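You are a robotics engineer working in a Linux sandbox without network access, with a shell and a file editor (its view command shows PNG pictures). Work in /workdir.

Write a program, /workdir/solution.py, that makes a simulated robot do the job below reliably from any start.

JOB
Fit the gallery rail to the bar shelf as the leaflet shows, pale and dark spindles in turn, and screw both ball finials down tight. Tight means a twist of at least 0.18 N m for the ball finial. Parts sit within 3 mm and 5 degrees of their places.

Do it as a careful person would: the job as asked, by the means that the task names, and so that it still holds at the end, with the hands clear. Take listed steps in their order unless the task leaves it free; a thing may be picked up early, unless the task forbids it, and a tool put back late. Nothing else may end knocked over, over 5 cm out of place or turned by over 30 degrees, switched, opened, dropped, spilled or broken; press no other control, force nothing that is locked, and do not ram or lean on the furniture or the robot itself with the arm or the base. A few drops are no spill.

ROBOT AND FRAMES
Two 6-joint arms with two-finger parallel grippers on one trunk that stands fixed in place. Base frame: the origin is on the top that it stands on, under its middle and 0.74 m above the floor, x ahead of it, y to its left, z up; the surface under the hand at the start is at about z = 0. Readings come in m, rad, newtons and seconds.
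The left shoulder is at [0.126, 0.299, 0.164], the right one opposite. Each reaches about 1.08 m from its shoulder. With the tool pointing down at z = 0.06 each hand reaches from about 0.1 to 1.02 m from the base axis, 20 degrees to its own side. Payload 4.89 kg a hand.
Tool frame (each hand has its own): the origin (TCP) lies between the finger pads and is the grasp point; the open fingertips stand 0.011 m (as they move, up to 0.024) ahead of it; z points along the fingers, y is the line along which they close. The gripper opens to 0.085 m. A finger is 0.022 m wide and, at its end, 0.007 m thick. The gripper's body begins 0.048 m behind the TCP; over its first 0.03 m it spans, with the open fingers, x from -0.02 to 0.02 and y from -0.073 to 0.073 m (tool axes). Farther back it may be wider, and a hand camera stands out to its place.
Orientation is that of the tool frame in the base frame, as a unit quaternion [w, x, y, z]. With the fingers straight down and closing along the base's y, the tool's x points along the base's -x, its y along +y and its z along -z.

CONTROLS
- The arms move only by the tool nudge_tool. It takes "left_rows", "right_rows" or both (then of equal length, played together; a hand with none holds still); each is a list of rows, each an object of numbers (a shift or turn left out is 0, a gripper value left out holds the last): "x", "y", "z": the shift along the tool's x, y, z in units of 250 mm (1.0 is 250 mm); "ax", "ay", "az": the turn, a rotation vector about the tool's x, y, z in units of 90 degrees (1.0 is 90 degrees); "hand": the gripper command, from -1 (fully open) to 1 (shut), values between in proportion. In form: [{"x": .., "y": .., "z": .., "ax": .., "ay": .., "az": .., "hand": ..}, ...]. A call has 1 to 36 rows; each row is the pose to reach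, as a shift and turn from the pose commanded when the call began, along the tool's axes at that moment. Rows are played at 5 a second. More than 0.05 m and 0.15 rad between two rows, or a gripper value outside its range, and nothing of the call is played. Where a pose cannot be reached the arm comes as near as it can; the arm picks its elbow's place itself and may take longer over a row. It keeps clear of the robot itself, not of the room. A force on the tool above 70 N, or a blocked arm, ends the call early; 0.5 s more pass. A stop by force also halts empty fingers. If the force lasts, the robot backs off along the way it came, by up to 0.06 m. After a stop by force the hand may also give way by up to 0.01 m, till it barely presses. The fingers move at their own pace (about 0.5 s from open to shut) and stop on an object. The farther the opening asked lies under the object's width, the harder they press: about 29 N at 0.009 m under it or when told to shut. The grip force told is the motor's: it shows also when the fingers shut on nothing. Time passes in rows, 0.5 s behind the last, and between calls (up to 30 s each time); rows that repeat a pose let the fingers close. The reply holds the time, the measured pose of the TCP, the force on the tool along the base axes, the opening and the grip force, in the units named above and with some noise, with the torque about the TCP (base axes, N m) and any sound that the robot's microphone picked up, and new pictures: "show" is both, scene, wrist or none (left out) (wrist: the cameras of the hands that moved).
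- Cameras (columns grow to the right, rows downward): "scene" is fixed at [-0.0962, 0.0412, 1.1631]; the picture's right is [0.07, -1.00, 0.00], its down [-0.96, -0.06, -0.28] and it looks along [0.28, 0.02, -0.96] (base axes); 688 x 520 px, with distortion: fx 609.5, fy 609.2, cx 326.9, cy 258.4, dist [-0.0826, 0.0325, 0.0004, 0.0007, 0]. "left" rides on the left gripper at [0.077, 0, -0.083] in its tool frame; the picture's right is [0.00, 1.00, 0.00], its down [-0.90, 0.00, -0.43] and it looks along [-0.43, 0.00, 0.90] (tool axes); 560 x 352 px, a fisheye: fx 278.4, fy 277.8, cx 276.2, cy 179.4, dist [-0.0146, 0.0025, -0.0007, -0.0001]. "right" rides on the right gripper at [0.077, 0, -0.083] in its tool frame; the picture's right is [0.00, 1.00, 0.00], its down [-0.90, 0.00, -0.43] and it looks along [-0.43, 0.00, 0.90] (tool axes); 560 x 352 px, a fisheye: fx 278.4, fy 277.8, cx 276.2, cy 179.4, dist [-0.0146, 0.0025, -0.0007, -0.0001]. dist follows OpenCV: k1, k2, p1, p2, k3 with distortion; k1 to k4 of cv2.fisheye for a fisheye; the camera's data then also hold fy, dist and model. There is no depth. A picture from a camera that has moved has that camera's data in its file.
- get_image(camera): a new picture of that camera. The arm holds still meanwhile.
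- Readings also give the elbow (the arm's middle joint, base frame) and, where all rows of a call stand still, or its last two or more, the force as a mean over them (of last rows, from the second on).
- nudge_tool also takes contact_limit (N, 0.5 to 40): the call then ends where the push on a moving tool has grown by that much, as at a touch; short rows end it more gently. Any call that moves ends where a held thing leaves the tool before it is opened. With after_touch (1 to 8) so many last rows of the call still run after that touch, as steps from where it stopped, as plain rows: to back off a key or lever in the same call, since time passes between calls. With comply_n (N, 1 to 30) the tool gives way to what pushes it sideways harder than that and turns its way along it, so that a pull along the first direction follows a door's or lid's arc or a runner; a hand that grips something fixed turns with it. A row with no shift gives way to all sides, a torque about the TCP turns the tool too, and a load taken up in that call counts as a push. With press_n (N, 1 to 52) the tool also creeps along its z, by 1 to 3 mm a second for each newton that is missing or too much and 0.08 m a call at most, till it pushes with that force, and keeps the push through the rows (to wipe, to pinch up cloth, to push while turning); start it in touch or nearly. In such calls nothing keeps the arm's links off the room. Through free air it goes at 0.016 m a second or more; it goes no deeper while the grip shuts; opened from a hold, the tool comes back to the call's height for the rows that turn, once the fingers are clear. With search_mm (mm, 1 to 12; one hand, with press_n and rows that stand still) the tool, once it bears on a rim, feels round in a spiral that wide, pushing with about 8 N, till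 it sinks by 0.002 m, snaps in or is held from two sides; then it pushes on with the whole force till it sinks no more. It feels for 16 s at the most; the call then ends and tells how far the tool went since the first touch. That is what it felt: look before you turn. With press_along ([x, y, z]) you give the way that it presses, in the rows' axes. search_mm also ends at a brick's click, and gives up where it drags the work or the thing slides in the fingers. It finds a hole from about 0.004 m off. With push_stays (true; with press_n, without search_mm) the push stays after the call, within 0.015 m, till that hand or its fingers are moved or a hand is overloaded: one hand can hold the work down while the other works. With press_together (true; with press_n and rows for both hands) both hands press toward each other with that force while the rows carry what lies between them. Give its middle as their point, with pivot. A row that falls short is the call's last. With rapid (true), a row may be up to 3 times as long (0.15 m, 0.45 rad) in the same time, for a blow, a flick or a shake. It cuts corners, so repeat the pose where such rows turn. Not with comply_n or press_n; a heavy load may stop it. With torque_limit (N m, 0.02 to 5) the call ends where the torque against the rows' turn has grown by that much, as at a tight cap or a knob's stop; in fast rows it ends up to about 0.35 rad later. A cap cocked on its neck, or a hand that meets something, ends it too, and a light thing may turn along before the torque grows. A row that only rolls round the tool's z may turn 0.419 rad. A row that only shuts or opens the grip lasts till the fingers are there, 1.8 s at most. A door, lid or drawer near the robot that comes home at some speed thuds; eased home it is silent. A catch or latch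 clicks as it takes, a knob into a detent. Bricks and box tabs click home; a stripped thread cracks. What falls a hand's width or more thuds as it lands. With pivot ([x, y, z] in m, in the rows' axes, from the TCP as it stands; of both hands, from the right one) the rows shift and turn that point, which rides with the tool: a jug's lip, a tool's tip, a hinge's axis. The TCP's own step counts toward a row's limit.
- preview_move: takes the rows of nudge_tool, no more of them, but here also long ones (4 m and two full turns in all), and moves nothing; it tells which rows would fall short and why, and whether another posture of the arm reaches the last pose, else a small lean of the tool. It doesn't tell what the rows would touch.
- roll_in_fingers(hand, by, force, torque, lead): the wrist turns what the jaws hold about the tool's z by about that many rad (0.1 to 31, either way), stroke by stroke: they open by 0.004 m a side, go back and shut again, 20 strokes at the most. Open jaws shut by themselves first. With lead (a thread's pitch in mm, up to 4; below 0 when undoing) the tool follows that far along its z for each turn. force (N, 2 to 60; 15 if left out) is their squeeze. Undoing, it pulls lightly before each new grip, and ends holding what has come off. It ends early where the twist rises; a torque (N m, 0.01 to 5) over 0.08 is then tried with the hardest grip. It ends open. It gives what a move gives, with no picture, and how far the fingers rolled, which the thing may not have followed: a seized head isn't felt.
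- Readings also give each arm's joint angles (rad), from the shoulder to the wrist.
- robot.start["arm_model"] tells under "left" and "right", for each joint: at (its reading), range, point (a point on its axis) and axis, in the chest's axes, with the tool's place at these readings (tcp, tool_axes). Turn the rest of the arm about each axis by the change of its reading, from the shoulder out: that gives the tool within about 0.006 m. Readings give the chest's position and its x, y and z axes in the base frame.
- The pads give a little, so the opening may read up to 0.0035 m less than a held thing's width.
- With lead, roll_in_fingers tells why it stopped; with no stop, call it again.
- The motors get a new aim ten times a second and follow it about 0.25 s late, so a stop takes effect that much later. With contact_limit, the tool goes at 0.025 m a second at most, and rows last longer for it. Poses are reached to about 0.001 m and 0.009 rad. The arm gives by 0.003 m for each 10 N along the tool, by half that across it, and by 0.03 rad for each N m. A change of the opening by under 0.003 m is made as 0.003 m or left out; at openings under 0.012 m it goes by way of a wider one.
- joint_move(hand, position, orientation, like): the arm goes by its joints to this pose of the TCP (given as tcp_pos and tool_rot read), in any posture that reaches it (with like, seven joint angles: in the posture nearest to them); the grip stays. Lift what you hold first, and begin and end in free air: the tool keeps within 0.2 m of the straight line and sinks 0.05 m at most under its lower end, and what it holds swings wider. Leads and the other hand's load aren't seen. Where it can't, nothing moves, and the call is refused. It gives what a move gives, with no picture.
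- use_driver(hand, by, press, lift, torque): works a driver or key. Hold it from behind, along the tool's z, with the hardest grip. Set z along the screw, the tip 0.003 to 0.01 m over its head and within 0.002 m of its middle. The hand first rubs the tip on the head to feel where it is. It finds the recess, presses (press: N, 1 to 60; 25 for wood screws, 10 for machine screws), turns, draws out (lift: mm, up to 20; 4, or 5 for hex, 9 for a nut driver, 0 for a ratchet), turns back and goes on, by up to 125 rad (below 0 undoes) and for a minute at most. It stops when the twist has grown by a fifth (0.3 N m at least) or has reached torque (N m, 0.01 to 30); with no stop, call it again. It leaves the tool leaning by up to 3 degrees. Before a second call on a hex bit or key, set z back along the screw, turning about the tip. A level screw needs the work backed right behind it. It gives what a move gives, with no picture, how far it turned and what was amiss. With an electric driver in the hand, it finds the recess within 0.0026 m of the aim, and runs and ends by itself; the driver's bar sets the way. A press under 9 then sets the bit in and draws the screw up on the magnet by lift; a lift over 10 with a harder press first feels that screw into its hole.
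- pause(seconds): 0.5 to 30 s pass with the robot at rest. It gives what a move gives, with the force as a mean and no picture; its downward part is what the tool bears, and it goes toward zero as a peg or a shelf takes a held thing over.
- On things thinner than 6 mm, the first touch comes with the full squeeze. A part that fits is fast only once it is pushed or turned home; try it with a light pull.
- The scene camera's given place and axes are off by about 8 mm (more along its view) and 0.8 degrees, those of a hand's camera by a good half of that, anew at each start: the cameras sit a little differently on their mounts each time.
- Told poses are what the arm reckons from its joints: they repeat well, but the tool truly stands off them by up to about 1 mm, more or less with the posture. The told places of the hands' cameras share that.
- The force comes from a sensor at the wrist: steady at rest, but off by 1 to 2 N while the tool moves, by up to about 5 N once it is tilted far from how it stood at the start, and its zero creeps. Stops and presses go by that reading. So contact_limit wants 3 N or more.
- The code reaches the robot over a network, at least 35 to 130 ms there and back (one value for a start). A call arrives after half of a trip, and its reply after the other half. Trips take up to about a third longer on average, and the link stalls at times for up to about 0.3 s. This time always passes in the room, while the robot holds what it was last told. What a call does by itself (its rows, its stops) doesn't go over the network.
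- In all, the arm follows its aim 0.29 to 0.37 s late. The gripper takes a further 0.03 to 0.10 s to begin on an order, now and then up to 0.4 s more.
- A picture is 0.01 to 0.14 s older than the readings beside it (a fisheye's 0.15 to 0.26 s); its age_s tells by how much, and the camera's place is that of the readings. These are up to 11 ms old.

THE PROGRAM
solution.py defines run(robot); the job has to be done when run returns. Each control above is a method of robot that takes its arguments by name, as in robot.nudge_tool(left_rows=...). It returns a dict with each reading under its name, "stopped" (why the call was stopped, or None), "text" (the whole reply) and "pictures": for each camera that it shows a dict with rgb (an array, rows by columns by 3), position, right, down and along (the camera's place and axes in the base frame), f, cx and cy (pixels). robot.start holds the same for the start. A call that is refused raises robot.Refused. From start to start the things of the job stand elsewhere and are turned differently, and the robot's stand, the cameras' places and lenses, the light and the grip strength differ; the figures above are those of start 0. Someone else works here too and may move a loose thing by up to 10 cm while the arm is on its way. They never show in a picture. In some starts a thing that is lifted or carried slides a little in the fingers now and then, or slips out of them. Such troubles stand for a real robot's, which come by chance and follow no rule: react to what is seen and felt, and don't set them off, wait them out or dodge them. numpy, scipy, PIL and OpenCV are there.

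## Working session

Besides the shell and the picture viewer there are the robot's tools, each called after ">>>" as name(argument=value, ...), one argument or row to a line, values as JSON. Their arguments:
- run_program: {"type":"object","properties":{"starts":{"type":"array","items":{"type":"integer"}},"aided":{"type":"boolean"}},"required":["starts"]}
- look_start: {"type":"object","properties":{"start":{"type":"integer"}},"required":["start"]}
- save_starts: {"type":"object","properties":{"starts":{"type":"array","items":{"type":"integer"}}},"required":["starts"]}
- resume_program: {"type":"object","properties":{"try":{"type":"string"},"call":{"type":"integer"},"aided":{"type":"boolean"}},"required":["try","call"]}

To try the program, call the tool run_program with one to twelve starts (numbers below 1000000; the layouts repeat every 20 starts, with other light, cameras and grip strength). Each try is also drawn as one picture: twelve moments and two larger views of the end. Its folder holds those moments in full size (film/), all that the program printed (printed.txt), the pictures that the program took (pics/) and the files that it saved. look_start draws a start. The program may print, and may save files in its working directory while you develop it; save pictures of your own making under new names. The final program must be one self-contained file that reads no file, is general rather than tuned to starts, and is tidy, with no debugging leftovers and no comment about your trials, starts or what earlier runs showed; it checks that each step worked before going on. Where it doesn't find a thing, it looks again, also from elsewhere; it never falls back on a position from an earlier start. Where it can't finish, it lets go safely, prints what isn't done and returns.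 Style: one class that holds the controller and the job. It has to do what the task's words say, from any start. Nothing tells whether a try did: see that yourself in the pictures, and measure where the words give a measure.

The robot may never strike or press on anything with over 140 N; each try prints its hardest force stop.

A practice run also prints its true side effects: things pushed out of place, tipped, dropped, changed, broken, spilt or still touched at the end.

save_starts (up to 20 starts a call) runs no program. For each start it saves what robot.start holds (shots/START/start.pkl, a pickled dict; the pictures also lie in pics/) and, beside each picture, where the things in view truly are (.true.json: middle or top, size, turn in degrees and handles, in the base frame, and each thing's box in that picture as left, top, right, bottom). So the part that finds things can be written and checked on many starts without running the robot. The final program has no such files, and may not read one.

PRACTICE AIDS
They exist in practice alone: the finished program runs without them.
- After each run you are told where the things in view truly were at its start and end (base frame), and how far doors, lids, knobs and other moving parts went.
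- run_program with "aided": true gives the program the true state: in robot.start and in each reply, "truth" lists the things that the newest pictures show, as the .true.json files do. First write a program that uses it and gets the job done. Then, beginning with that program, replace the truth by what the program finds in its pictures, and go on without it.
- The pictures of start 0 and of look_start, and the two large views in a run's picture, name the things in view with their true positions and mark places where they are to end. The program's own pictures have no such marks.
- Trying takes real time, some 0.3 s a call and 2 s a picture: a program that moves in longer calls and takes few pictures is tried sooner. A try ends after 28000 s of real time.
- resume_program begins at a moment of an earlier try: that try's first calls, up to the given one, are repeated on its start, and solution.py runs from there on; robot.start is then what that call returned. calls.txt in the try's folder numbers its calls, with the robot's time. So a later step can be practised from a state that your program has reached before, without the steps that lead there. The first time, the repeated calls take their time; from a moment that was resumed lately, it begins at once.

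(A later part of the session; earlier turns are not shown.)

```bash
cd /workdir && cat src/00_head.py src/20_class.py
```

```text
"""Fits the gallery rail to the bar shelf: spindles, end posts, hand rail, ball finials.

Everything is found with the two hand cameras, which are first calibrated on the shelf's row of holes.
Lengths are in metres, angles in radians, places in the base frame.
"""
from functools import cache
from itertools import combinations, product
from types import SimpleNamespace

import cv2
import numpy as np
from scipy.optimize import least_squares
from scipy.spatial import cKDTree
from scipy.spatial.transform import Rotation


class Item(SimpleNamespace):
    """A plain record that equals itself alone."""
    __eq__, __ne__, __hash__ = object.__eq__, object.__ne__, object.__hash__


class Setback(Exception):
    """A step that did not work out as things stood."""


X, Y, Z = np.eye(3)
DEG = np.pi / 180

# The robot.
SIDE = {'left': 1, 'right': -1}
OTHER = {'left': 'right', 'right': 'left'}
UPPER_ARM, FOREARM, WRIST_SHIFT, WRIST_LINK, TOOL_LENGTH = 0.425, 0.392, 0.134, 0.1, 0.242
JOINT_LOW = np.array([-0.9, -1.3, 0.3, -1.0, 0.4, -2.95])
JOINT_HIGH = np.array([2.2, 1.7, 2.8, 4.6, 2.74, 2.95])
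JOINT_COST = np.array([2.0, 2.0, 1.5, 1.0, 1.0, 0.8])
PARKED = np.array([1.05, -0.1, 0.4, 0.3, 1.571, 0.0])
FULL_OPENING = 0.085

# The kit.
SHELF_TOP, HOLE_INSET = 0.034, 0.025
PITCH, HOLE_RADIUS = 0.042, 0.004
STUD_AT, STUD_TOP, STUD_RADIUS = 0.168, 0.119, 0.003
TENON = 0.01
TIGHT = 0.27
LEAFLET_LEAN = 21 * DEG

# Turned parts have their axis along z: cylinders as (from, to, radius) up from the foot, balls as (height, radius).
# Boxes have their length along x. A part is pinched at `grip` over its middle, where it is `width` across, with the
# fingertips `depth` beyond that point; it comes to its seat from `rise` above.
SPINDLE = dict(length=0.083, width=0.0145, grip=0.024, depth=0.021, rise=0.04, balls=[], cylinders=np.array([
    (0, 83, 3.7), (10, 16, 8.5), (10, 70, 5.6), (21, 47, 7), (25, 39, 8.7), (61, 70, 7)]) / 1000)
PALE = Item(name='pale spindle', material='pale', **SPINDLE)
DARK = Item(name='dark spindle', material='dark', **SPINDLE)
POST = Item(name='end post', material='wood', length=0.06, width=0.022, grip=0.019, depth=0.018, rise=0.11, balls=[],
            cylinders=np.array([(0, 14, 11), (0, 60, 10), (46, 60, 11)]) / 1000)
FINIAL = Item(name='ball finial', material='brass', length=0.034, width=0.027, grip=0.0035, depth=0.011, rise=0.035,
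              balls=[(0.0205, 0.0135)], cylinders=np.array([(0, 14, 10)]) / 1000)
RAIL = Item(name='hand rail', material='wood', length=0.38, width=0.024, grip=0.0, depth=0.007, rise=0.055,
            half=np.array([0.19, 0.012, 0.007]))
RAIL_ON_EDGE = Item(name='hand rail', material='wood', length=0.38, width=0.014, grip=0.007, depth=0.005, rise=0.055,
                    half=np.array([0.19, 0.007, 0.012]))
SHELF = Item(name='bar shelf', material='wood', length=0.39, half=np.array([0.195, 0.08, 0.017]))

# The leaflet's steps: each part, its place along the row of holes, and the height of its middle over the shelf.
STEPS = ([(PALE, k * PITCH, 0.0315) for k in (-3, -1, 1, 3)] + [(DARK, k * PITCH, 0.0315) for k in (-2, 0, 2)]
         + [(POST, k * STUD_AT, 0.03) for k in (-1, 1)] + [(RAIL, 0, 0.067)]
         + [(FINIAL, k * STUD_AT, 0.091) for k in (-1, 1)])

# The bench in stretches: the hand that pictures each, its middle, half its width, and the camera's places.
STRETCHES = [
    ('left', (0.23, -0.28), 0.22, [(0.23, -0.2, 0.33), (0.33, -0.08, 0.3), (0.16, -0.08, 0.28)]),
    ('right', (0.32, 0.38), 0.22, [(0.24, 0.27, 0.3), (0.39, 0.3, 0.27), (0.33, 0.2, 0.33), (0.27, 0.33, 0.28)]),
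    ('right', (0.15, 0.04), 0.24, [(0.14, 0.12, 0.33), (0.2, -0.04, 0.33), (0.3, 0.06, 0.3)]),
    ('right', (0.46, 0.14), 0.22, [(0.46, 0.22, 0.33), (0.42, 0.04, 0.35), (0.33, 0.14, 0.3)]),
]

# Colours as log(red / green), log(green / blue) and log(green), less those of the shelf's wood:
# material, mean, spread, and how closely the first two go together.
COLOURS = [
    ('table', (-0.035, -0.19, -0.5), (0.025, 0.035, 0.45), 0.5),
    ('wood', (0.03, 0.0, -0.25), (0.035, 0.06, 0.5), 0.8),
    ('pale', (-0.15, -0.2, -0.45), (0.025, 0.035, 0.4), 0.7),
    ('dark', (0.03, -0.18, -1.45), (0.065, 0.06, 0.28), 0.8),
    ('dark', (-0.11, -0.3, -0.85), (0.035, 0.035, 0.35), 0.7),
    ('grey', (-0.275, -0.37, -0.1), (0.025, 0.03, 0.45), 0.4),
    ('black', (-0.27, -0.39, -1.4), (0.05, 0.06, 0.4), 0.4),
    ('black', (-0.14, -0.3, -1.75), (0.05, 0.055, 0.25), 0.7),
    ('mat', (-0.475, -0.26, -0.5), (0.04, 0.04, 0.5), 0.0),
    ('cloth', (-0.085, 0.47, -0.1), (0.018, 0.13, 0.35), 0.4),
    ('brass', (0.02, 0.45, -0.5), (0.045, 0.13, 0.4), 0.5),
    ('brass', (-0.14, 0.2, 0.3), (0.06, 0.11, 0.25), 0.85),
]

class GalleryRailFitter:

    def __init__(self, robot):
        self.robot = robot
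        self.state = dict(robot.start)
        self.random = np.random.default_rng(0)
        self.aim = {hand: self.pose(hand) for hand in SIDE}
        self.opening = dict.fromkeys(SIDE, FULL_OPENING)
        self.load = dict.fromkeys(SIDE)
        self.shoulder, self.told_mount = {}, {}
        for hand in SIDE:
            self.shoulder[hand] = np.add(self.state['chest position'], self.state['arm_model'][hand]['point'][0])
            eye, axes = self.told_camera(self.state['pictures'][hand])
            place, tool = self.pose(hand)
            self.told_mount[hand] = (tool.T @ (eye - place), tool.T @ axes)
        self.mount = dict(self.told_mount)
        self.wood, self.shelf, self.shelf_level = {}, None, {}
        self.seats = [Item(kind=kind, along=along, up=up, filled=False, done=False, tries=0) for kind, along, up in STEPS]
        self.loose, self.clutter, self.blocked = [], cKDTree(np.zeros((0, 3))), []
        self.hand, self.stretch, self.set_aside = 'left', 0, None
        self.set_up_room()

    # ------------------------------------------------------------ readings

    def call(self, control, **arguments):
        reply = getattr(self.robot, control)(**arguments)
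        self.state.update(reply)
        return reply

    def pose(self, hand):
        w, x, y, z = self.state[hand + '_tool_rot']
        return np.array(self.state[hand + '_tcp_pos']), Rotation.from_quat([x, y, z, w]).as_matrix()

    def joints(self, hand):
        return np.delete(self.state[hand + '_joint angles'], 2)

    def force(self, hand):
        return np.array(self.state[hand + '_contact_force'])

    def width(self, hand):
        return self.state[hand + '_gripper_width']

    # ------------------------------------------------------------ the arms' shape

    def chain(self, hand, joints):
        """Joint places, link directions and the tool's pose, for one posture or for rows of them."""
        s, q = SIDE[hand], np.asarray(joints)[..., None]
        ahead = np.cos(q[..., 0, :]) * X - s * np.sin(q[..., 0, :]) * Y
        inward = -s * np.cross(Z, ahead)
        upper, fore, drop = (np.sin(t) * ahead + np.cos(t) * Z for t in
                             (q[..., 1, :], q[..., 1, :] + q[..., 2, :], q[..., 1, :] + q[..., 2, :] - q[..., 3, :]))
        link = -s * np.cross(inward, drop)
        elbow = self.shoulder[hand] + UPPER_ARM * upper
        wrist = elbow + FOREARM * fore
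        centre = wrist + WRIST_SHIFT * inward + WRIST_LINK * link
        z = inward * np.cos(q[..., 4, :]) - drop * np.sin(q[..., 4, :])
        x = s * np.cross(z, link) * np.sin(q[..., 5, :]) - link * np.cos(q[..., 5, :])
        return Item(inward=inward, link=link, elbow=elbow, wrist=wrist, centre=centre,
                    place=centre + TOOL_LENGTH * z, axes=np.stack([x, np.cross(z, x), z], -1))

    def postures(self, hand, places, axes):
        """The elbow-up joint angles for rows of tool poses, and which of these can be reached."""
        s, z = SIDE[hand], axes[..., 2]
        d = places - TOOL_LENGTH * z - self.shoulder[hand]
        span = np.hypot(d[..., 0], d[..., 1])
        bearing = np.arctan2(d[..., 1], d[..., 0]) + s * np.arcsin(np.minimum(WRIST_SHIFT / span, 1))
        ahead = np.cos(bearing)[..., None] * X + np.sin(bearing)[..., None] * Y
        pitch = np.arctan2(-(z * ahead).sum(-1), -z[..., 2])
        link = np.cos(pitch)[..., None] * ahead - np.sin(pitch)[..., None] * Z
        out, up = ((d - WRIST_LINK * link) * ahead).sum(-1), (d - WRIST_LINK * link)[..., 2]
        cosine = np.clip((out ** 2 + up ** 2 - UPPER_ARM ** 2 - FOREARM ** 2) / (2 * UPPER_ARM * FOREARM), -1, 1)
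        elbow = np.arccos(cosine)
        lift = np.arctan2(out, up) - np.arctan2(FOREARM * np.sin(elbow), UPPER_ARM + FOREARM * cosine)
        q = np.stack([-s * bearing, lift, elbow, lift + elbow - pitch, np.arccos(-s * np.cross(ahead, z)[..., 2]),
                      s * np.arctan2(-(link * axes[..., 1]).sum(-1), -(link * axes[..., 0]).sum(-1))], -1)
        return q, np.all((q > JOINT_LOW) & (q < JOINT_HIGH), -1) & (span > WRIST_SHIFT + 0.03)

    def arm_rods(self, hand, c):
        """The links as (start, end, radius): shoulder, upper arm, elbow, forearm and the wrist's three."""
        top, i, z = self.shoulder[hand], c.inward, c.axes[..., 2]
        return [(top + 0.038 * i, top + 0.158 * i, 0.06), (top + 0.138 * i, c.elbow + 0.138 * i, 0.052),
                (c.elbow + 0.02 * i, c.elbow + 0.15 * i, 0.058), (c.elbow + 0.007 * i, c.wrist + 0.007 * i, 0.04),
                (c.wrist - 0.013 * i, c.wrist + 0.127 * i, 0.042),
                (c.centre - 0.12 * c.link, c.centre, 0.042), (c.centre - 0.02 * z, c.centre + 0.07 * z, 0.042)]

    def arm_solids(self, hand, posture):
        c = self.chain(hand, posture)
        camera = hand_balls(FULL_OPENING)[1][0, :3]
        return ([rod(*link) for link in self.arm_rods(hand, c)]
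                + [rod(c.centre, c.place - 0.04 * c.axes[:, 2], 0.075), rod(c.centre, c.place + c.axes @ camera, 0.035)])

    # ------------------------------------------------------------ finding a way

    def set_up_room(self):
        """The bounds that the arms keep to, the robot's own parts, and room for what is not yet seen."""
        self.bounds = [box([1.17, 0, 0], np.eye(3), [1, 3, 3]), box([0, 1.11, 0], np.eye(3), [3, 1, 3]),
                       box([0, -1.07, 0], np.eye(3), [3, 1, 3])]
        self.bases = {hand: rod(top * [1, 1, 0], top, 0.068) for hand, top in self.shoulder.items()}
        self.mast = [box([0, 0, 0.05], np.eye(3), [0.14, 0.11, 0.1]), rod([0, 0, 0.1], [-0.15, 0, 0.8], 0.03),
                     rod([-0.15, -0.05, 0.85], [-0.15, 0.05, 0.85], 0.09)]
        self.idle = {hand: self.arm_solids(hand, PARKED) for hand in SIDE}
        self.leaflet = box([0.59, -0.3, 0.135], np.eye(3), [0.42, 0.56, 0.27])
        self.unseen = [box([0.3, 0.1, 0.06], np.eye(3), [0.4, 1.0, 0.12])]

    def known(self, but=None):
        """The shelf, the parts fitted to it and the loose parts."""
        if self.shelf is None:
            return []
        fitted = [self.seated(seat) for seat in self.seats if seat.filled and seat is not but]
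        return [self.shelf_body()] + fitted + [part for part in self.loose if part is not but]

    def obstacles(self, but=None):
        solids = [self.leaflet] + self.unseen + [solid_of(part) for part in self.known(but)]
        for along in (-STUD_AT, STUD_AT) if self.shelf else ():
            if getattr(but, 'along', None) != along:
                top = self.on_shelf(self.shelf, along, 0, STUD_TOP - SHELF_TOP - STUD_RADIUS)
                solids.append(rod(top * [1, 1, 0], top, STUD_RADIUS))
        return solids

    def clearance(self, hand, postures, opening=None, but=None, moving=False):
        """For each posture, the room left beyond the safety margins.

        On the move, the hand and its load keep wider of things, and above all that may lie about on the bench.
        """
        c = self.chain(hand, np.atleast_2d(postures))
        fingers, body = hand_balls(self.opening[hand] if opening is None else opening)
        local = np.vstack([fingers, body + [0, 0, 0, 0.003]])
        if moving:
            local = np.vstack([local] + ([balls_of(self.load[hand])] if self.load[hand] else [])) + [0, 0, 0, 0.008]
        points, radii = [c.place[:, None] + local[:, :3] @ c.axes.transpose(0, 2, 1)], [local[:, 3]]
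        links = self.arm_rods(hand, c)
        for (a, b, radius), count in zip(links, (5, 9, 4, 11, 5, 4, 3)):
            points.append(a[:, None] + (b - a)[:, None] * np.linspace(0, 1, count)[:, None])
            radii.append(np.full(count, radius + 0.005))
        tool, tool_radii = points[0][:, len(fingers):], radii[0][len(fingers):]
        points, radii = np.concatenate(points, 1), np.concatenate(radii)
        room = (points[..., 2] - radii).min(1) - 0.04 * moving
        room = np.minimum(room + 0.01 * (room > 0), 0.018)
        own = self.mast + [self.bases[OTHER[hand]]] + self.idle[OTHER[hand]]
        low, high = (points - radii[:, None]).min(1), (points + radii[:, None]).max(1)
        for solid, margin in [(s, 0) for s in self.bounds + self.obstacles(but)] + [(s, 0.012) for s in own]:
            size = np.abs(solid.axes) @ solid.half + solid.radius + 0.03
            near = np.all((low < solid.centre + size) & (high > solid.centre - size), 1) & (room > -0.03)
            if near.any():
                room[near] = np.minimum(room[near], (distance_to(solid, points[near]) - radii).min(1) - margin)
        room = np.minimum(room, (distance_to(self.bases[hand], tool) - tool_radii).min(1) - 0.015)
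        for a, b, radius in links[:5]:
            along = (b - a)[:, None]
            t = np.clip(((tool - a[:, None]) * along).sum(-1) / (along ** 2).sum(-1), 0, 1)
            gap = np.linalg.norm(tool - a[:, None] - t[..., None] * along, axis=-1) - tool_radii - radius
            room = np.minimum(room, gap.min(1) - 0.017)
        return room

    def route(self, hand, start, goal):
        """A clear way between two postures, as a dense list of postures: straight if it can be, else by a detour."""
        def leg(a, b):
            return np.linspace(a, b, int(np.abs((b - a) * JOINT_COST).max() / 0.04) + 2)

        ends = self.clearance(hand, [start, goal], moving=True)

        def clear(stops):
            way = np.vstack([leg(a, b) for a, b in zip(stops, stops[1:])])
            # The margin may be short at the two ends, as long as it grows on the way.
            steps = np.arange(len(way))
            need = np.minimum(0, np.minimum(ends[0] + 0.0005 * (steps - 3), ends[1] + 0.0005 * (steps[::-1] - 3)))
            for stride in (6, 1):
                if np.any(self.clearance(hand, way[::stride], moving=True) < need[::stride]):
                    return None
            return way

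        def raised(q, height):
            c = self.chain(hand, q)
            for back in (0, 0.5, 1):
                lifted, reached = self.postures(hand, c.place + height * (Z + back * SIDE[hand] * Y), c.axes)
                if reached:
                    return lifted
            return q

        plans = [[start, goal]]
        plans += [[start, raised((start + goal) / 2, height), goal] for height in (0.05, 0.12)]
        plans += [[start, raised(start, height), raised(goal, height), goal] for height in (0.05, 0.1, 0.2)]
        for spread in (0.2, 0.35, 0.6):
            detours = [(start + goal) / 2 + self.random.normal(0, spread, 6) for _ in range(60)]
            detours = [q for q in detours if np.all((q > JOINT_LOW) & (q < JOINT_HIGH))]
            plans += [[start, raised(start, 0.06), q, raised(goal, 0.06), goal] for q in detours]
        for stops in plans:
            way = clear(stops)
            if way is not None:
                return way
        return None

    def effort(self, hand, posture):
        return np.abs((posture - self.joints(hand)) * JOINT_COST).max(-1)

    # ------------------------------------------------------------ moving

    def play(self, hand, poses, opening=None, **options):
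        """Plays tool poses as rows. Returns why the robot stopped, or None."""
        if opening is not None:
            self.opening[hand] = opening
        for first in range(0, len(poses), 36):
            place, axes = self.aim[hand]
            rows = []
            for to_place, to_axes in poses[first:first + 36]:
                values = (*(axes.T @ (to_place - place) / 0.25), *(turn_of(axes.T @ to_axes) / (np.pi / 2)))
                rows.append(dict(zip(('x', 'y', 'z', 'ax', 'ay', 'az'), map(float, values))))
                if opening is not None:
                    rows[-1]['hand'] = float(1 - 2 * opening / FULL_OPENING)
            stopped = self.call('nudge_tool', **{hand + '_rows': rows}, **options)['stopped']
            self.aim[hand] = (to_place, to_axes)
            if stopped or 'press_n' in options or self.is_off(hand, to_place, to_axes):
                self.aim[hand] = self.pose(hand)
            if stopped:
                return stopped
        return None

    def is_off(self, hand, place, axes, shift=0.003, angle=0.02):
        at, tool = self.pose(hand)
        return np.linalg.norm(at - place) > shift or np.linalg.norm(turn_of(tool.T @ axes)) > angle

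    def straight(self, hand, place, axes=None, step=0.03, start=None):
        """Poses on a straight line from the present aim."""
        from_place, from_axes = start or self.aim[hand]
        spin = np.zeros(3) if axes is None else turn_of(from_axes.T @ axes)
        count = int(max(np.linalg.norm(place - from_place) / step, np.linalg.norm(spin) / 0.12)) + 1
        return [(from_place + (place - from_place) * t, from_axes @ turn(spin * t))
                for t in np.linspace(0, 1, count + 1)[1:]]

    def slide(self, hand, place, axes=None, step=0.03, **options):
        return self.play(hand, self.straight(hand, place, axes, step), **options)

    def shift(self, hand, shifts, **options):
        """Plays shifts, along the base's axes, from the pose that was last commanded."""
        place, axes = self.aim[hand]
        return self.play(hand, [(place + shift, axes) for shift in shifts], **options)

    def travel(self, hand, posture, settle=0, opening=None):
        """Goes to a posture by a clear way, with the other arm parked. Tells whether it got there."""
        if posture is not PARKED:
            self.park(OTHER[hand])
            self.hand = hand
        if opening is not None:
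            self.opening[hand] = max(opening, self.opening[hand])
        way = self.route(hand, self.joints(hand), posture)
        if way is None:
            return False
        c = self.chain(hand, way)
        poses, last = [], 0
        for i in range(1, len(way)):
            far = (np.linalg.norm(c.place[i] - c.place[last]) > 0.042 or np.abs(way[i] - way[last]).max() > 0.2
                   or np.linalg.norm(turn_of(c.axes[last].T @ c.axes[i])) > 0.135)
            if far:
                last = i - 1
                poses.append((c.place[last], c.axes[last]))
        poses += [(c.place[-1], c.axes[-1])] * (1 + settle)
        stopped = self.play(hand, poses, opening)
        if stopped:
            raise Setback(f'the {hand} arm was stopped on its way: {stopped}')
        return not self.is_off(hand, *poses[-1], 0.006, 0.04)

    def grip(self, hand, opening):
        self.play(hand, [self.aim[hand]], opening)

    def park(self, hand):
        if np.abs(self.joints(hand) - PARKED).max() > 0.1 and not self.travel(hand, PARKED):
            raise Setback(f'the {hand} arm could not be parked')

    def raise_arms(self):
        """Lifts both hands from wherever they start and draws each to its own side."""
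        for hand in sorted(SIDE, key=lambda h: SIDE[h] * self.pose(h)[0][1], reverse=True):
            place, axes = self.pose(hand)
            above = np.array([place[0], min(place[1], 0.5), 0.4])
            self.play(hand, self.straight(hand, above)
                      + self.straight(hand, np.array([0.4, 0.27 * SIDE[hand], 0.45]), None, 0.04, (above, axes)))
        self.idle['left'] = self.arm_solids('left', self.joints('left'))
        self.park('right')
        self.idle['left'] = self.arm_solids('left', PARKED)

    # ------------------------------------------------------------ cameras

    @staticmethod
    def told_camera(picture):
        axes = np.column_stack([picture[name] for name in ('right', 'down', 'along')])
        return np.array(picture['position']), Rotation.from_matrix(axes).as_matrix()

    def shoot(self, hand):
        return self.view_of(hand, self.call('get_image', camera=hand)['pictures'][hand], self.width(hand))

    def view_of(self, hand, picture, opening):
        """A picture with its camera's data, the tool's pose and the pixels that the fingers leave free."""
        eye, axes = self.told_camera(picture)
        tool = axes @ self.told_mount[hand][1].T
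        view = Item(hand=hand, place=eye - tool @ self.told_mount[hand][0], tool=tool,
                    rgb=picture['rgb'].astype(np.float32), dist=np.array(picture['dist']),
                    focus=np.array([picture['f'], picture['fy']]), middle=np.array([picture['cx'], picture['cy']]))
        self.mount_view(view)
        free = np.zeros(view.rgb.shape[:2], np.uint8)
        cv2.circle(free, view.middle.astype(int), int(1.02 * view.focus[0]), 1, -1)
        fingers, body = hand_balls(opening)
        for ball in np.vstack([fingers, body[2:-3]]):
            centre = view.place + tool @ ball[:3]
            size = view.focus[0] * (ball[3] + 0.003) / np.linalg.norm(centre - view.eye)
            cv2.circle(free, project(view, centre).astype(int), int(size) + 1, 0, -1)
        view.free = free.astype(np.float32)
        if hand in self.wood:
            view.shares = materials(view.rgb, self.wood[hand])
        return view

    def mount_view(self, view, mount=None):
        offset, axes = mount or self.mount[view.hand]
        view.eye, view.axes = view.place + view.tool @ offset, view.tool @ axes
        return view

    def viewpoints(self, hand, target, eyes, downs):
        """The eyes, of these, from which the camera can picture the target, and the postures that go with them."""
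        offset, mount = self.mount[hand]
        eyes, downs = map(np.array, zip(*product(eyes, downs)))
        axes = frame(target - eyes, np.cross(downs, target - eyes)) @ turn(-0.17 * X) @ mount.T
        postures, good = self.postures(hand, eyes - axes @ offset, axes)
        good[good] = self.clearance(hand, postures[good], self.looking_opening(hand), moving=True) > 0.002
        return eyes[good], postures[good]

    def looking_opening(self, hand):
        return None if self.load[hand] else FULL_OPENING

    def picture_from(self, hand, postures):
        for posture in postures[:4]:
            if self.travel(hand, posture, 2, self.looking_opening(hand)):
                return [self.shoot(hand)]
        return []

    def look(self, hand, target, eye, downs):
        """A list of one picture of the target, from this place or the nearest that the camera can get to."""
        eyes = [eye + up * Z + aside * heading(a) for up in (0, 0.04, 0.09) for aside, a in
                [(0, 0)] + list(product((0.04, 0.09), np.arange(4) * np.pi / 2))]
        eyes, postures = self.viewpoints(hand, target, eyes, downs)
        order = np.argsort(np.linalg.norm(eyes - eye, axis=1) + 0.01 * self.effort(hand, postures))
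        return self.picture_from(hand, postures[order])

    def look_round(self, hand, target, distance, count, but=None):
        """Pictures of a target from directions well apart, in which nothing stands before it."""
        around = [heading(a * DEG) for a in range(0, 360, 30)]
        eyes = [target + distance * far * (np.cos(lean) * Z + np.sin(lean) * out)
                for far, lean in ((1, 0.35), (1, 0.7), (1.4, 0.6)) for out in around]
        solids = self.obstacles(but)[1:] + self.mast + list(self.bases.values())
        solids = [solid for solid in solids if distance_to(solid, target) > 0]
        eyes, postures = self.viewpoints(hand, target, eyes, around)
        lines = target + unit(eyes - target)[:, None] * np.arange(0.02, 0.1, 0.01)[:, None]
        gaps = np.min([distance_to(solid, lines).min(1) for solid in solids], 0)
        merit = 40 * np.minimum(gaps, 0.014) - np.linalg.norm(eyes - target, axis=1) / distance * 0.6
        views = []
        for _ in range(count):
            apart = np.min([np.arccos(np.clip(unit(eyes - target) @ unit(view.eye - target), -1, 1)) for view in views]
                           + [1 - 0.3 * unit(eyes - target)[:, 2] ** 2 * (not views)], 0)
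            views += self.picture_from(hand, postures[np.argsort(0.12 * self.effort(hand, postures) - apart - merit)])
        return views
```

```bash
cd /workdir && cat src/30_shelf.py src/40_find.py
```

```text
    # ------------------------------------------------------------ the shelf

    @staticmethod
    def on_shelf(shelf, along, across=0.0, up=0.0):
        """A point given from the middle hole: along the row, across it toward the shelf's body, and up."""
        return shelf.place + np.stack(np.broadcast_arrays(along, across, up), -1) @ shelf.axes.T

    def shelf_body(self):
        return part_at(SHELF, self.on_shelf(self.shelf, 0, SHELF.half[1] - HOLE_INSET, -SHELF.half[2]), self.shelf.axes)

    def seated(self, seat):
        return part_at(seat.kind, self.on_shelf(self.shelf, seat.along, 0, seat.up), self.shelf.axes)

    def spot_shelf(self, view):
        """The shelf is the row of seven holes that has a broad field of the same wood on one side."""
        best = None
        spots = dark_spots(view, level_grid((0.0, 0.5), (-0.32, 0.42), SHELF_TOP, 0.001), 0.008)
        for (middle, along), side in product(rows_of_holes(spots, 7), (1, -1)):
            shelf = Item(place=middle, axes=frame(Z, side * along))
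            wood = np.median(patches(view, self.on_shelf(shelf, (np.arange(6) - 2.5) * PITCH))[0], 0)
            field, seen = patches(view, self.on_shelf(shelf, *np.mgrid[-0.17:0.171:0.02, 0.02:0.121:0.02]))
            alike = np.mean(np.abs(np.log((field[seen] + 10) / (wood + 10))).max(-1) < 0.25)
            if alike > (best[0] if best else 0.7):
                best = (alike, shelf)

    def calibrate(self, hand, views, shelf):
        """Fits the camera's mount and the shelf's pose together to the holes in these views; tells how well they fit."""
        rim = np.tile(ring(1, 16), (7, 1))
        holes = np.repeat((np.arange(7) - 3) * PITCH, 16)[:, None] * X
        offset, axes = self.told_mount[hand]

        def mount(p):
            return offset + p[:3], axes @ turn(p[3:6])

        def outline(p, view):
            turned = turn(p[9] * Z) @ shelf.axes
            points = shelf.place + p[6:9] + (holes + (HOLE_RADIUS + p[10]) * rim) @ turned.T
            return self.mount_view(view, mount(p)), points, rim @ turned.T, 1.0

        spread = np.array([0.004] * 3 + [0.01] * 3 + [0.01, 0.01, 0.001, 0.03, 0.0005])
        # The holes are first paired by their middles, which works from farther off than their rims do.
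        pairs = []
        for view in views:
            grid = self.on_shelf(shelf, *np.mgrid[-0.15:0.15:0.001, -0.025:0.025:0.001])
            spots = dark_spots(self.mount_view(view, self.told_mount[hand]), grid, 0.008)
            number = np.round((spots - shelf.place) @ shelf.axes[:, 0] / PITCH).astype(int)
            pairs.append((np.clip(number + 3, 0, 6), project(view, spots)))

        def misses(scaled):
            outlines = (outline(scaled * spread, view) for view in views)
            return np.concatenate([(project(view, points.reshape(7, -1, 3).mean(1))[numbers] - pixels).ravel()
                                   for (view, points, *_), (numbers, pixels) in zip(outlines, pairs)] + [scaled])

        rough = least_squares(misses, np.zeros(len(spread)), loss='soft_l1').x * spread
        p, share = fit_outline(views, outline, spread, (2, 1.5, 1.5), darker_inside, rough)
        self.mount[hand] = mount(p)
        shelf.place, shelf.axes = shelf.place + p[6:9], turn(p[9] * Z) @ shelf.axes
        between = self.on_shelf(shelf, *np.mgrid[-0.15:0.151:0.01, 0.015:0.061:0.015])
        colours = [rgb[seen] for rgb, seen in (patches(self.mount_view(view), between) for view in views)]
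        self.wood[hand] = np.median(np.vstack(colours), 0)
        self.note('calibrated', hand, share, p * 1000, shelf.place)
        return share

    def get_to_know_shelf(self, hand):
        """Finds the empty shelf, and learns from it where this hand's camera sits and how it sees the wood."""
        s = SIDE[hand]
        for x, y in ((0.24, 0.05), (0.3, 0.12), (0.2, -0.03), (0.36, 0.03)):
            views = self.look(hand, np.array([x - 0.03, y, SHELF_TOP]), np.array([x, y, 0.42]), [X, -X])
            shelf = views and self.spot_shelf(views[0])
            if shelf:
                for eye, down in (([0.03, 0, 0.21], X), ([0.06, -0.08 * s, 0.21], s * Y),
                                  ([0.14, 0, 0.2], -X), ([0.04, 0.1 * s, 0.21], -s * Y)):
                    views += self.look(hand, shelf.place, shelf.place + eye, [down])
                if len(views) > 3 and self.calibrate(hand, views, shelf) > 0.85:
                    self.shelf, self.shelf_level[hand] = shelf, shelf.place[2]
                    return
        raise Setback('the shelf was not found')

    def fit_shelf(self, views, guess, hidden_by=()):
        """Measures the shelf anew by its top's edges and its open holes, from a guess. Tells whether they fit."""
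        long, short = np.arange(-0.18, 0.181, 0.008), np.arange(-0.01, 0.121, 0.005)
        edges = [(long, -HOLE_INSET, Y), (long, 2 * SHELF.half[1] - HOLE_INSET, -Y),
                 (-SHELF.half[0], short, X), (SHELF.half[0], short, -X)]
        edges = [(np.column_stack(np.broadcast_arrays(along, across, 0)), inward) for along, across, inward in edges]
        rim = np.tile(ring(1, 16), (7, 1))
        points = np.vstack([line for line, _ in edges]
                           + [np.repeat(np.arange(-3, 4) * PITCH, 16)[:, None] * X + (HOLE_RADIUS - 0.0003) * rim])
        toward_wood = np.vstack([np.tile(inward, (len(line), 1)) for line, inward in edges] + [rim])
        level = np.append(guess.place[:2], self.shelf_level[views[0].hand])

        def placed(p):
            return Item(place=level + np.append(p[:2], 0), axes=turn(p[2] * Z) @ guess.axes)

        before, self.shelf = self.shelf, placed(np.zeros(3))
        weights = {}
        for view in views:
            sight = unit(self.on_shelf(self.shelf, *points.T) - view.eye)
            weights[view] = np.ones(len(points))
            for part in self.known()[1:] + list(hidden_by):
                weights[view] *= inside_part(part, view.eye, sight) < -0.003

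        def outline(p, view):
            return view, self.on_shelf(placed(p), *points.T), toward_wood @ placed(p).axes.T, weights[view]

        p, share = fit_outline(views, outline, np.array([0.005, 0.005, 0.03]), (6, 3, 1.5, 1.5), darker_inside)
        self.shelf = placed(p) if share > 0.65 else before
        self.note('shelf', round(share, 2), (placed(p).place - before.place) * 1000, round(p[2] / DEG, 2))
        return share > 0.65

    def spot_moved_shelf(self, views):
        """The shelf's rough pose by its outline alone, turned as little as may be from how it stood."""
        body = self.shelf_body()
        grid = level_grid((-0.25, 0.25), (-0.35, 0.35), 0, 0.003) + body.middle + SHELF.half[2] * Z
        yaws = turn_of(body.axes)[2] + np.arange(-40, 41, 1.5) * DEG
        _, place, axes = best_patch(self.agreed(views, 'wood', grid)[0], grid, outlined(SHELF.half), yaws)
        return Item(place=place - (SHELF.half[1] - HOLE_INSET) * axes[:, 1], axes=axes)

    def measure_shelf(self, hand, along=0.0):
        """Pictures the shelf from over its body, so that what stands on it shows against the bench behind."""
        for across, up in ((0.1, 0.2), (0.05, 0.32), (0.14, 0.28)):
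            views = self.look(hand, self.on_shelf(self.shelf, along, 0, 0.03),
                              self.on_shelf(self.shelf, along / 2, across, up), [X, -X])
            if views and (self.fit_shelf(views, self.shelf) or self.fit_shelf(views, self.spot_moved_shelf(views))):
                return views
        raise Setback('the shelf could not be measured')

    def match_at(self, seat, views):
        """How well the pictures show a seat's part in its seat; a finial may still stand proud of it."""
        part, matches = self.seated(seat), []
        for proud in (0, 0.003, 0.006) if seat.kind is FINIAL else (0,):
            raised = part_at(part.kind, part.middle + proud * Z, part.axes)
            matches.append(match(raised, [evidence(view, raised, 0.006, 0.001, self.known(seat)) for view in views]))
        return max(matches)

    def check_seats(self, hand, seat, expected):
        """Looks whether this seat holds its part, and whether the parts that could be knocked out are still there."""
        views = self.measure_shelf(hand, seat.along)
        capped = any(other.filled for other in self.seats if other.kind is RAIL)
        for other in self.seats:
            if other is seat or (other.filled and not capped and other.kind in (PALE, DARK)):
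                wanted = expected if other is seat else True
                found = self.match_at(other, views)
                self.note('  seat', other.kind.name, round(other.along, 3), round(found, 2))
                if not wanted or found < 0.4:
                    closer = self.look_round(hand, self.seated(other).middle, 0.16, 3, other)
                    found = self.match_at(other, closer + views)
                    self.note('  closer', round(found, 2))
                other.filled = found > 0.3
                other.done = other.filled and (other.done or other.kind not in (RAIL, FINIAL))

    # ------------------------------------------------------------ finding the parts

    @staticmethod
    def agreed(views, material, grid, known=(), blur=0.0):
        """How much the views together show a material at these points, and how many of them see each point."""
        total, count = np.zeros((2,) + grid.shape[:-1])
        for view in views:
            pixels, share = project(view, grid), view.shares[material]
            if blur:
                share = cv2.GaussianBlur(share, (0, 0), blur * view.focus[0] / view.eye[2])
            seen = sample(view.free, pixels) > 0.99
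            for part in known:
                if part.kind.material == material:
                    seen[seen] = inside_part(part, view.eye, unit(grid[seen] - view.eye)) < -0.002
            total, count = total + sample(share, pixels) * seen, count + seen
        return total / np.maximum(count, 1), count

    def detect_turned(self, kind, views, centre, radius, count):
        """Adds up to so many turned parts of a kind, within a square round a point, to the loose parts."""
        grid = np.stack([level_grid((-radius, radius), (-radius, radius), z, 0.004)
                         for z in (0.01, 0.022, 0.035, 0.048, 0.06)]) + centre * [1, 1, 0]
        share, seen = self.agreed(views, kind.material, grid, self.known(), 0.003)
        score = share * seen / (seen + 0.3) * (seen >= 2)
        level, score = score.argmax(0), cv2.GaussianBlur(score.max(0), (0, 0), 1)
        peaks = np.argwhere((score > 0.4) & (score == cv2.dilate(score, np.ones((7, 7)))))
        peaks = [grid[level[i, j], i, j] for i, j in sorted(peaks, key=lambda at: -score[tuple(at)])]
        solids = [self.leaflet] + self.mast + list(self.bases.values())
        tries = count + 8
        for near in peaks:
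            taken = solids + [solid_of(part) for part in self.known() if part.kind is kind]
            if count and tries and all(distance_to(solid, near) > 0.006 for solid in taken):
                tries -= 1
                count -= self.take_in(fit_part(any_way_round(kind, near), views, self.known()))

    def detect_rail(self, views, centre, radius):
        best = []
        for z in (0.02, 0.045, 0.115):
            grid = level_grid((-radius - 0.15, radius + 0.15), (-radius - 0.15, radius + 0.15), z, 0.004) + centre * [1, 1, 0]
            wood = self.agreed(views, 'wood', grid, self.known())[0]
            best.append(best_patch(wood, grid, outlined(RAIL.half), np.arange(0, 180, 2.5) * DEG))
        score, place, axes = max(best, key=lambda patch: patch[0])
        if score > 0.25:
            guesses = [part_at(RAIL, place + up * Z, axes @ turn(roll * DEG * X))
                       for roll in (-45, 0, 45, 90) for up in (-0.012, -0.006, 0, 0.008)]
            self.take_in(fit_part(guesses, views, self.known()))

    def take_in(self, part):
        """Accepts a fitted part if it matches the pictures and rests on something."""
        bottom = part.middle[2] - lowest(part.kind, part.axes)
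        good = part.match > 0.5 and -0.008 < bottom < (0.13 if part.kind is RAIL else 0.055)
        self.note('  found' if good else '  rejected', self.describe(part))
        if good:
            self.loose.append(part)
        return good

    def missing(self, kind):
        return (sum(seat.kind is kind and not seat.filled for seat in self.seats)
                - sum(part.kind is kind for part in self.loose + [self.load[hand] for hand in SIDE if self.load[hand]]))

    def survey(self, hand, centre, radius, eyes):
        """Pictures a stretch of the bench and finds afresh what lies in it."""
        centre = np.append(centre, 0.02)
        views = [view for eye in eyes for view in self.look(hand, centre, np.array(eye), [X, -X])]
        if len(views) < 2:
            return
        self.loose = [part for part in self.loose if np.abs(part.middle - centre)[:2].max() > radius - 0.03]
        if self.missing(RAIL):
            self.detect_rail(views, centre, radius)
        for kind in (PALE, POST, FINIAL, DARK):
            if self.missing(kind):
                self.detect_turned(kind, views, centre, radius, self.missing(kind))
        self.map_clutter(views, centre, radius)

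    def find_leaflet(self, hand):
        """The leaflet stands like a roof on the bench: its front board leans back from where the paper begins."""
        def front_edge(along, back):
            paper = (np.abs(along) < 0.21) & (back > 0) & (back < 0.03)
            return 2.0 * paper - ((np.abs(along) < 0.228) & (np.abs(back) < 0.03))

        grid = level_grid((0.3, 0.65), (-0.7, 0.1), 0, 0.004)
        for eye in ([0.3, -0.18, 0.42], [0.33, -0.08, 0.45]):
            views = self.look(hand, np.array([0.43, -0.27, 0]), np.array(eye), [X, -X])
            score, place, axes = best_patch(self.agreed(views, 'grey', grid)[0], grid, front_edge,
                                            np.arange(-120, -59, 1.5) * DEG)
            self.note('leaflet', score, place, turn_of(axes)[2] / DEG)
            if score > 0.4:
                leaning = axes @ turn(-LEAFLET_LEAN * X)
                self.leaflet = box(place + leaning @ [0, 0.08, 0.143], leaning, [0.44, 0.172, 0.3])
                return

    def map_clutter(self, views, centre, radius):
        """Notes points on the low things that the fingers should keep off: boards, rests and the duster."""
        points = [self.clutter.data[np.abs(self.clutter.data - centre)[:, :2].max(1) > radius]]
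        for material, z in (('grey', 0.006), ('cloth', 0.006), ('cloth', 0.014), ('cloth', 0.022), ('cloth', 0.03)):
            grid = level_grid((-radius, radius), (-radius, radius), z, 0.004) + centre * [1, 1, 0]
            share = self.agreed(views, material, grid)[0]
            points.append(grid[cv2.morphologyEx(np.uint8(share > 0.7), cv2.MORPH_OPEN, np.ones((3, 3))) > 0])
        self.clutter = cKDTree(np.vstack(points))

    def find(self, kind):
        """The loose parts of a kind; the bench is searched, stretch by stretch, if none is known."""
        for _ in range(len(STRETCHES) + 1):
            parts = [part for part in self.loose if part.kind is kind]
            if parts:
                return parts
            self.survey(*STRETCHES[self.stretch])
            self.stretch = (self.stretch + 1) % len(STRETCHES)
        raise Setback(f'no loose {kind.name} was found')

    def inspect(self, hand, part):
        """Measures a loose part from close by, as it lies now."""
        kind = part.kind
        views = self.look_round(hand, part.middle, 0.22 if kind is RAIL else 0.15, 3, part)
        self.loose.remove(part)
        if len(views) > 1:
            fresh = fit_part([part], views, self.known())
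            if kind is not RAIL and (fresh.match < 0.6 or tilt_of(fresh.axes) > 0):
                fresh = max(fresh, fit_part(any_way_round(kind, part.middle), views, self.known()), key=lambda p: p.match)
            if self.take_in(fresh):
                self.map_clutter(views, fresh.middle, 0.07)
                return fresh
        self.look_near(hand, part)
        raise Setback(f'the {kind.name} was not where it had been')

    def look_near(self, hand, part):
        """Surveys the place where a part was last seen."""
        x, y = part.middle[:2]
        self.survey(hand, (x, y), 0.18, [(x, y, 0.33), (x + 0.1, y + 0.1 * SIDE[hand], 0.3), (x - 0.06, y + 0.12 * SIDE[hand], 0.3)])
```

```bash
cd /workdir && cat src/50_move.py
```

```text
    # ------------------------------------------------------------ planning a part's move

    def way_in(self, hand, options, opening, but, rise=None):
        """The handiest clear way straight in to one of these (part's pose, hold): from so far above, or to pick it."""
        ways = []
        for part, hold in options:
            place, axes = tool_for(part, hold)
            if axes[2, 2] < -0.47:
                top = 0 if rise else max(part.middle[2] + lowest(part.kind, -part.axes) + 0.022, 0.07)
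                back = rise * Z if rise else -0.03 * axes[:, 2] + Z * max(top - place[2] + 0.006 * axes[2, 2], 0)
                ways.append(Item(part=part, hold=hold, place=place, axes=axes, back=back, opening=opening))
        if not ways:
            return None
        places, axes, backs = (np.array([getattr(way, name) for way in ways]) for name in ('place', 'axes', 'back'))
        lines, reached = self.postures(hand, places[:, None] + backs[:, None] * np.array([[1], [0.5], [0.2], [0]]), axes[:, None])
        rooms = np.full(len(ways), -1.0)
        rooms[reached.all(1)] = self.clearance(hand, np.vstack([lines[:0, 0], *lines[reached.all(1)]]), opening, but).reshape(-1, 4).min(1)
        balls = np.vstack(hand_balls(opening))
        for way, line, room in zip(ways, lines, rooms):
            way.above, way.cost = line[0], np.inf
            if room > 0:
                gaps = self.clutter.query(way.place + balls[:, :3] @ way.axes.T, distance_upper_bound=0.05)[0] - balls[:, 3]
                failed = sum(np.linalg.norm(place - way.place) < 0.012 and abs(axes[:, 1] @ way.axes[:, 1]) > 0.93
                             and axes[:, 2] @ way.axes[:, 2] > 0.98 for place, axes in self.blocked)
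                way.cost = (slant_cost(way.axes) + 0.4 * max(way.axes[2, 0], 0) + 2 * abs(way.axes[2, 1])
                            + max(1 - room / 0.01, 0) + 250 * max(0.005 - gaps.min(), 0) + 3 * failed
                            + 2 * max(line[-1, 2] - 2.2, 0) + 0.04 * self.effort(hand, way.above))
        best = min(ways, key=lambda way: way.cost)
        return best if best.cost < np.inf else None

    def way_to(self, hand, hold, goals, seat=None):
        """The way in to one of these poses for a part that is held so: in its seat, or on the bench."""
        options = [(spun, hold) for goal in goals for spun in spins_of(goal)]
        return self.way_in(hand, options, hold.kind.width + 0.01, seat, hold.kind.rise if seat else 0.07)

    def ways_to_take(self, hand, part, leans):
        """The best way to pick a part with each of these leans, the handiest first."""
        shape, ways = graspable(part), []
        for lean in np.array(sorted({sign * lean for lean in leans for sign in (-1, 1)})) * DEG:
            steep = [spun for spun in spins_of(shape) if spun.axes[2] @ [np.sin(lean), 0, np.cos(lean)] > 0.47]
            found = []
            # Where room is short, the fingers open less, and take the part nearer their tips.
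            for spare, shallow, penalty in ((0.018, 0, 0), (0.01, 0, 0.3), (0.01, 0.5, 0.8)):
                if not found or found[0].cost > 1 + slant_cost(found[0].axes):
                    options = [(spun, pinched(spun, lean, shallow)) for spun in steep]
                    way = self.way_in(hand, options, shape.kind.width + spare, part)
                    if way:
                        way.cost += penalty
                        found.append(way)
            ways += sorted(found, key=lambda way: way.cost)[:1]
        return sorted(ways, key=lambda way: way.cost)

    def best_move(self, hand, takes, goal, seat=None):
        """The best of these ways to take a part that lets the hand bring it to a pose, or None."""
        best = None
        for take in takes:
            onward = (best is None or take.cost < best.cost) and self.way_to(hand, take.hold, [goal], seat)
            if onward and (best is None or take.cost + onward.cost < best.cost):
                best = Item(hand=hand, take=take, goal=goal, seat=seat, cost=take.cost + onward.cost)
        return best

    def free_spots(self, kind, but=None):
        """A few places on the bench ahead of the shelf, best first, with room for a part and the hand."""
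        if kind.name == RAIL.name:
            spots, reach = level_grid((0.4, 0.57), (0.15, 0.38), 0.01, 0.02), np.arange(-0.2, 0.21, 0.02)
        else:
            spots, reach = level_grid((0.32, 0.53), (-0.1, 0.25), 0.01, 0.02), np.zeros(1)
        spots = spots.reshape(-1, 3)
        points = spots[:, None] + reach[:, None] * Y
        room = np.min([distance_to(solid, points) for solid in self.obstacles(but)]
                      + [self.clutter.query(points)[0] + 0.01], (0, 2))
        merit = np.minimum(room, 0.085) - 0.1 * np.linalg.norm(spots - [0.4, 0.05, 0], axis=1)
        chosen = []
        for i in np.argsort(-merit):
            if len(chosen) < 3 and room[i] > 0.04 and all(np.linalg.norm(spots[i] - spot) > 0.05 for spot in chosen):
                chosen.append(spots[i])
        return chosen

    def next_move(self, hands, part, seat, stops=2):
        """The first move of the best plan that takes a part to its seat, with at most so many stops on the bench.

        A post or finial goes on its stud only from standing, and the rail only from lying flat.
        """
        kind, shape = part.kind, graspable(part)
        level = shape.kind is kind and abs(part.axes[2, 1]) < 0.1 and part.axes[2, 2] > 0.985
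        leans = (0, 12, 25) if kind is RAIL or level else (0, 12, 25, 35, 45, 55, 70, 90, 110, 125, 140)
        takes = {hand: self.ways_to_take(hand, part, leans) for hand in hands}
        moves = []

        def consider(move, later=0.0):
            if move:
                move.cost += later + 0.3 * (move.hand != self.hand)
                moves.append(move)

        if level or kind in (PALE, DARK):
            for hand in hands:
                consider(self.best_move(hand, takes[hand], self.seated(seat), seat))
        for how in range(1, stops + 1):
            goals = [goal for spot in self.free_spots(kind, part) for goal in resting(shape.kind, spot, how)]
            for goal, hand in product(goals, hands):
                least = min((move.cost for move in moves), default=np.inf)
                if takes[hand] and least > takes[hand][0].cost + 1.7 * how + 0.5 * len(moves):
                    move = self.best_move(hand, takes[hand], goal)
                    if move and kind is RAIL:
                        consider(move, 1)
                    elif move and move.cost + how < least:
                        following = self.next_move(SIDE, goal, seat, how - 1)
                        consider(following and move, following and 1 + following.cost)
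        return min(moves, key=lambda move: move.cost, default=None)

    # ------------------------------------------------------------ picking and setting down

    def holds(self, hand):
        return self.load[hand] is not None and self.width(hand) > 0.005

    def keep_hold(self, hand):
        if not self.holds(hand):
            raise Setback('the part slipped from the fingers')

    def go_to(self, hand, way, opening=None):
        if not self.travel(hand, way.above, 2, opening):
            self.blocked.append((way.place, way.axes))
            return False
        return True

    def descend(self, hand, height, step, limit, **options):
        """Goes straight down, to this height or to a touch. Tells how far above that height it ended."""
        drop = self.pose(hand)[0][2] - height
        if drop > 0:
            self.shift(hand, np.linspace(0, -drop, int(drop / step) + 2)[1:, None] * Z, contact_limit=limit, **options)
        return self.pose(hand)[0][2] - height

    def rise(self, hand, by):
        return self.shift(hand, np.linspace(0, by, int(by / 0.012) + 2)[1:, None] * Z)

    def reach_in(self, hand, way):
        """Brings the open fingers round a part, and backs out again if they meet something."""
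        self.slide(hand, way.place, step=0.005, contact_limit=5)
        short = np.linalg.norm(self.pose(hand)[0] - way.place)
        if short > 0.0035:
            self.blocked.append((way.place, way.axes))
            self.slide(hand, way.place + way.back, step=0.012)
            raise Setback(f'the fingers stopped {short * 1000:.0f} mm short of the {way.part.kind.name}')
        if self.force(hand)[2] > 3:
            self.rise(hand, 0.001)

    def pick(self, hand, part, way):
        kind = way.part.kind
        if not self.go_to(hand, way, way.opening):
            raise Setback(f'the hand did not get to the {kind.name}')
        still = match(part, [evidence(self.shoot(hand), part, 0.006, 0.001, self.known(part))])
        self.note('  still', round(still, 2))
        if still < 0.2:
            self.loose.remove(part)
            self.look_near(hand, part)
            raise Setback(f'the {kind.name} has been moved')
        self.reach_in(hand, way)
        self.grip(hand, 0.0)
        self.note('  gripped', self.width(hand), self.force(hand), (self.pose(hand)[0] - way.place) * 1000)
        if not -0.0045 < self.width(hand) - kind.width < 0.005:
            self.blocked.append((way.place, way.axes))
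            self.grip(hand, way.opening)
            self.slide(hand, way.place + way.back, step=0.012)
            raise Setback(f'the fingers did not close on the {kind.name}')
        hold = hold_of(way.part, *self.pose(hand))
        self.load[hand] = part_at(kind, hold.middle * [1, 0, 1], way.hold.axes)
        self.opening[hand] = self.width(hand)
        self.loose.remove(part)
        self.rise(hand, max(0.07 - part.middle[2] + lowest(part.kind, part.axes), 0.035))
        self.keep_hold(hand)

    def let_go(self, hand, rise):
        self.grip(hand, self.load[hand].kind.width + 0.01)
        self.load[hand] = None
        self.rise(hand, rise)

    def set_down(self, hand, goals):
        """Sets the held part on the bench in one of these poses. Tells whether there was a way to."""
        for _ in range(3):
            way = self.way_to(hand, self.load[hand], goals)
            if way and self.go_to(hand, way):
                self.keep_hold(hand)
                self.descend(hand, way.place[2] + 0.012, 0.005, 4)
                self.descend(hand, way.place[2] - 0.006, 0.002, 3)
                self.keep_hold(hand)
                self.note('  set down', (self.pose(hand)[0] - way.place) * 1000, self.force(hand))
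                part = carried(self.load[hand], *self.pose(hand))
                if part.kind is RAIL_ON_EDGE:
                    self.tip_over(hand, part)
                else:
                    self.let_go(hand, 0.07)
                    self.loose.append(part)
                return True
        return False

    def tip_over(self, hand, rail):
        """Lets go of the rail as it leans on its edge, so that it settles on its broad face."""
        self.grip(hand, rail.kind.width + 0.006)
        self.load[hand] = None
        place, axes = self.aim[hand]
        self.slide(hand, place - 0.03 * axes[:, 2], step=0.004)
        self.rise(hand, 0.05)
        along = unit(rail.axes[:, 0] * [1, 1, 0])
        self.loose.append(part_at(RAIL, np.append(rail.middle[:2], 0.007) + 0.007 * unit(rail.axes[:, 2] * [1, 1, 0]), frame(Z, along)))

    def put_aside(self, hand):
        """Sets down what the hand holds, as gently as the grip allows."""
        kind = self.load[hand].kind
        for rest in (1, 2, 3):
            for spot in self.free_spots(kind):
                goals = resting(kind, spot, rest)
                if goals and self.set_down(hand, goals):
                    return
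        raise Setback(f'there is no room to set down the {kind.name}')
```

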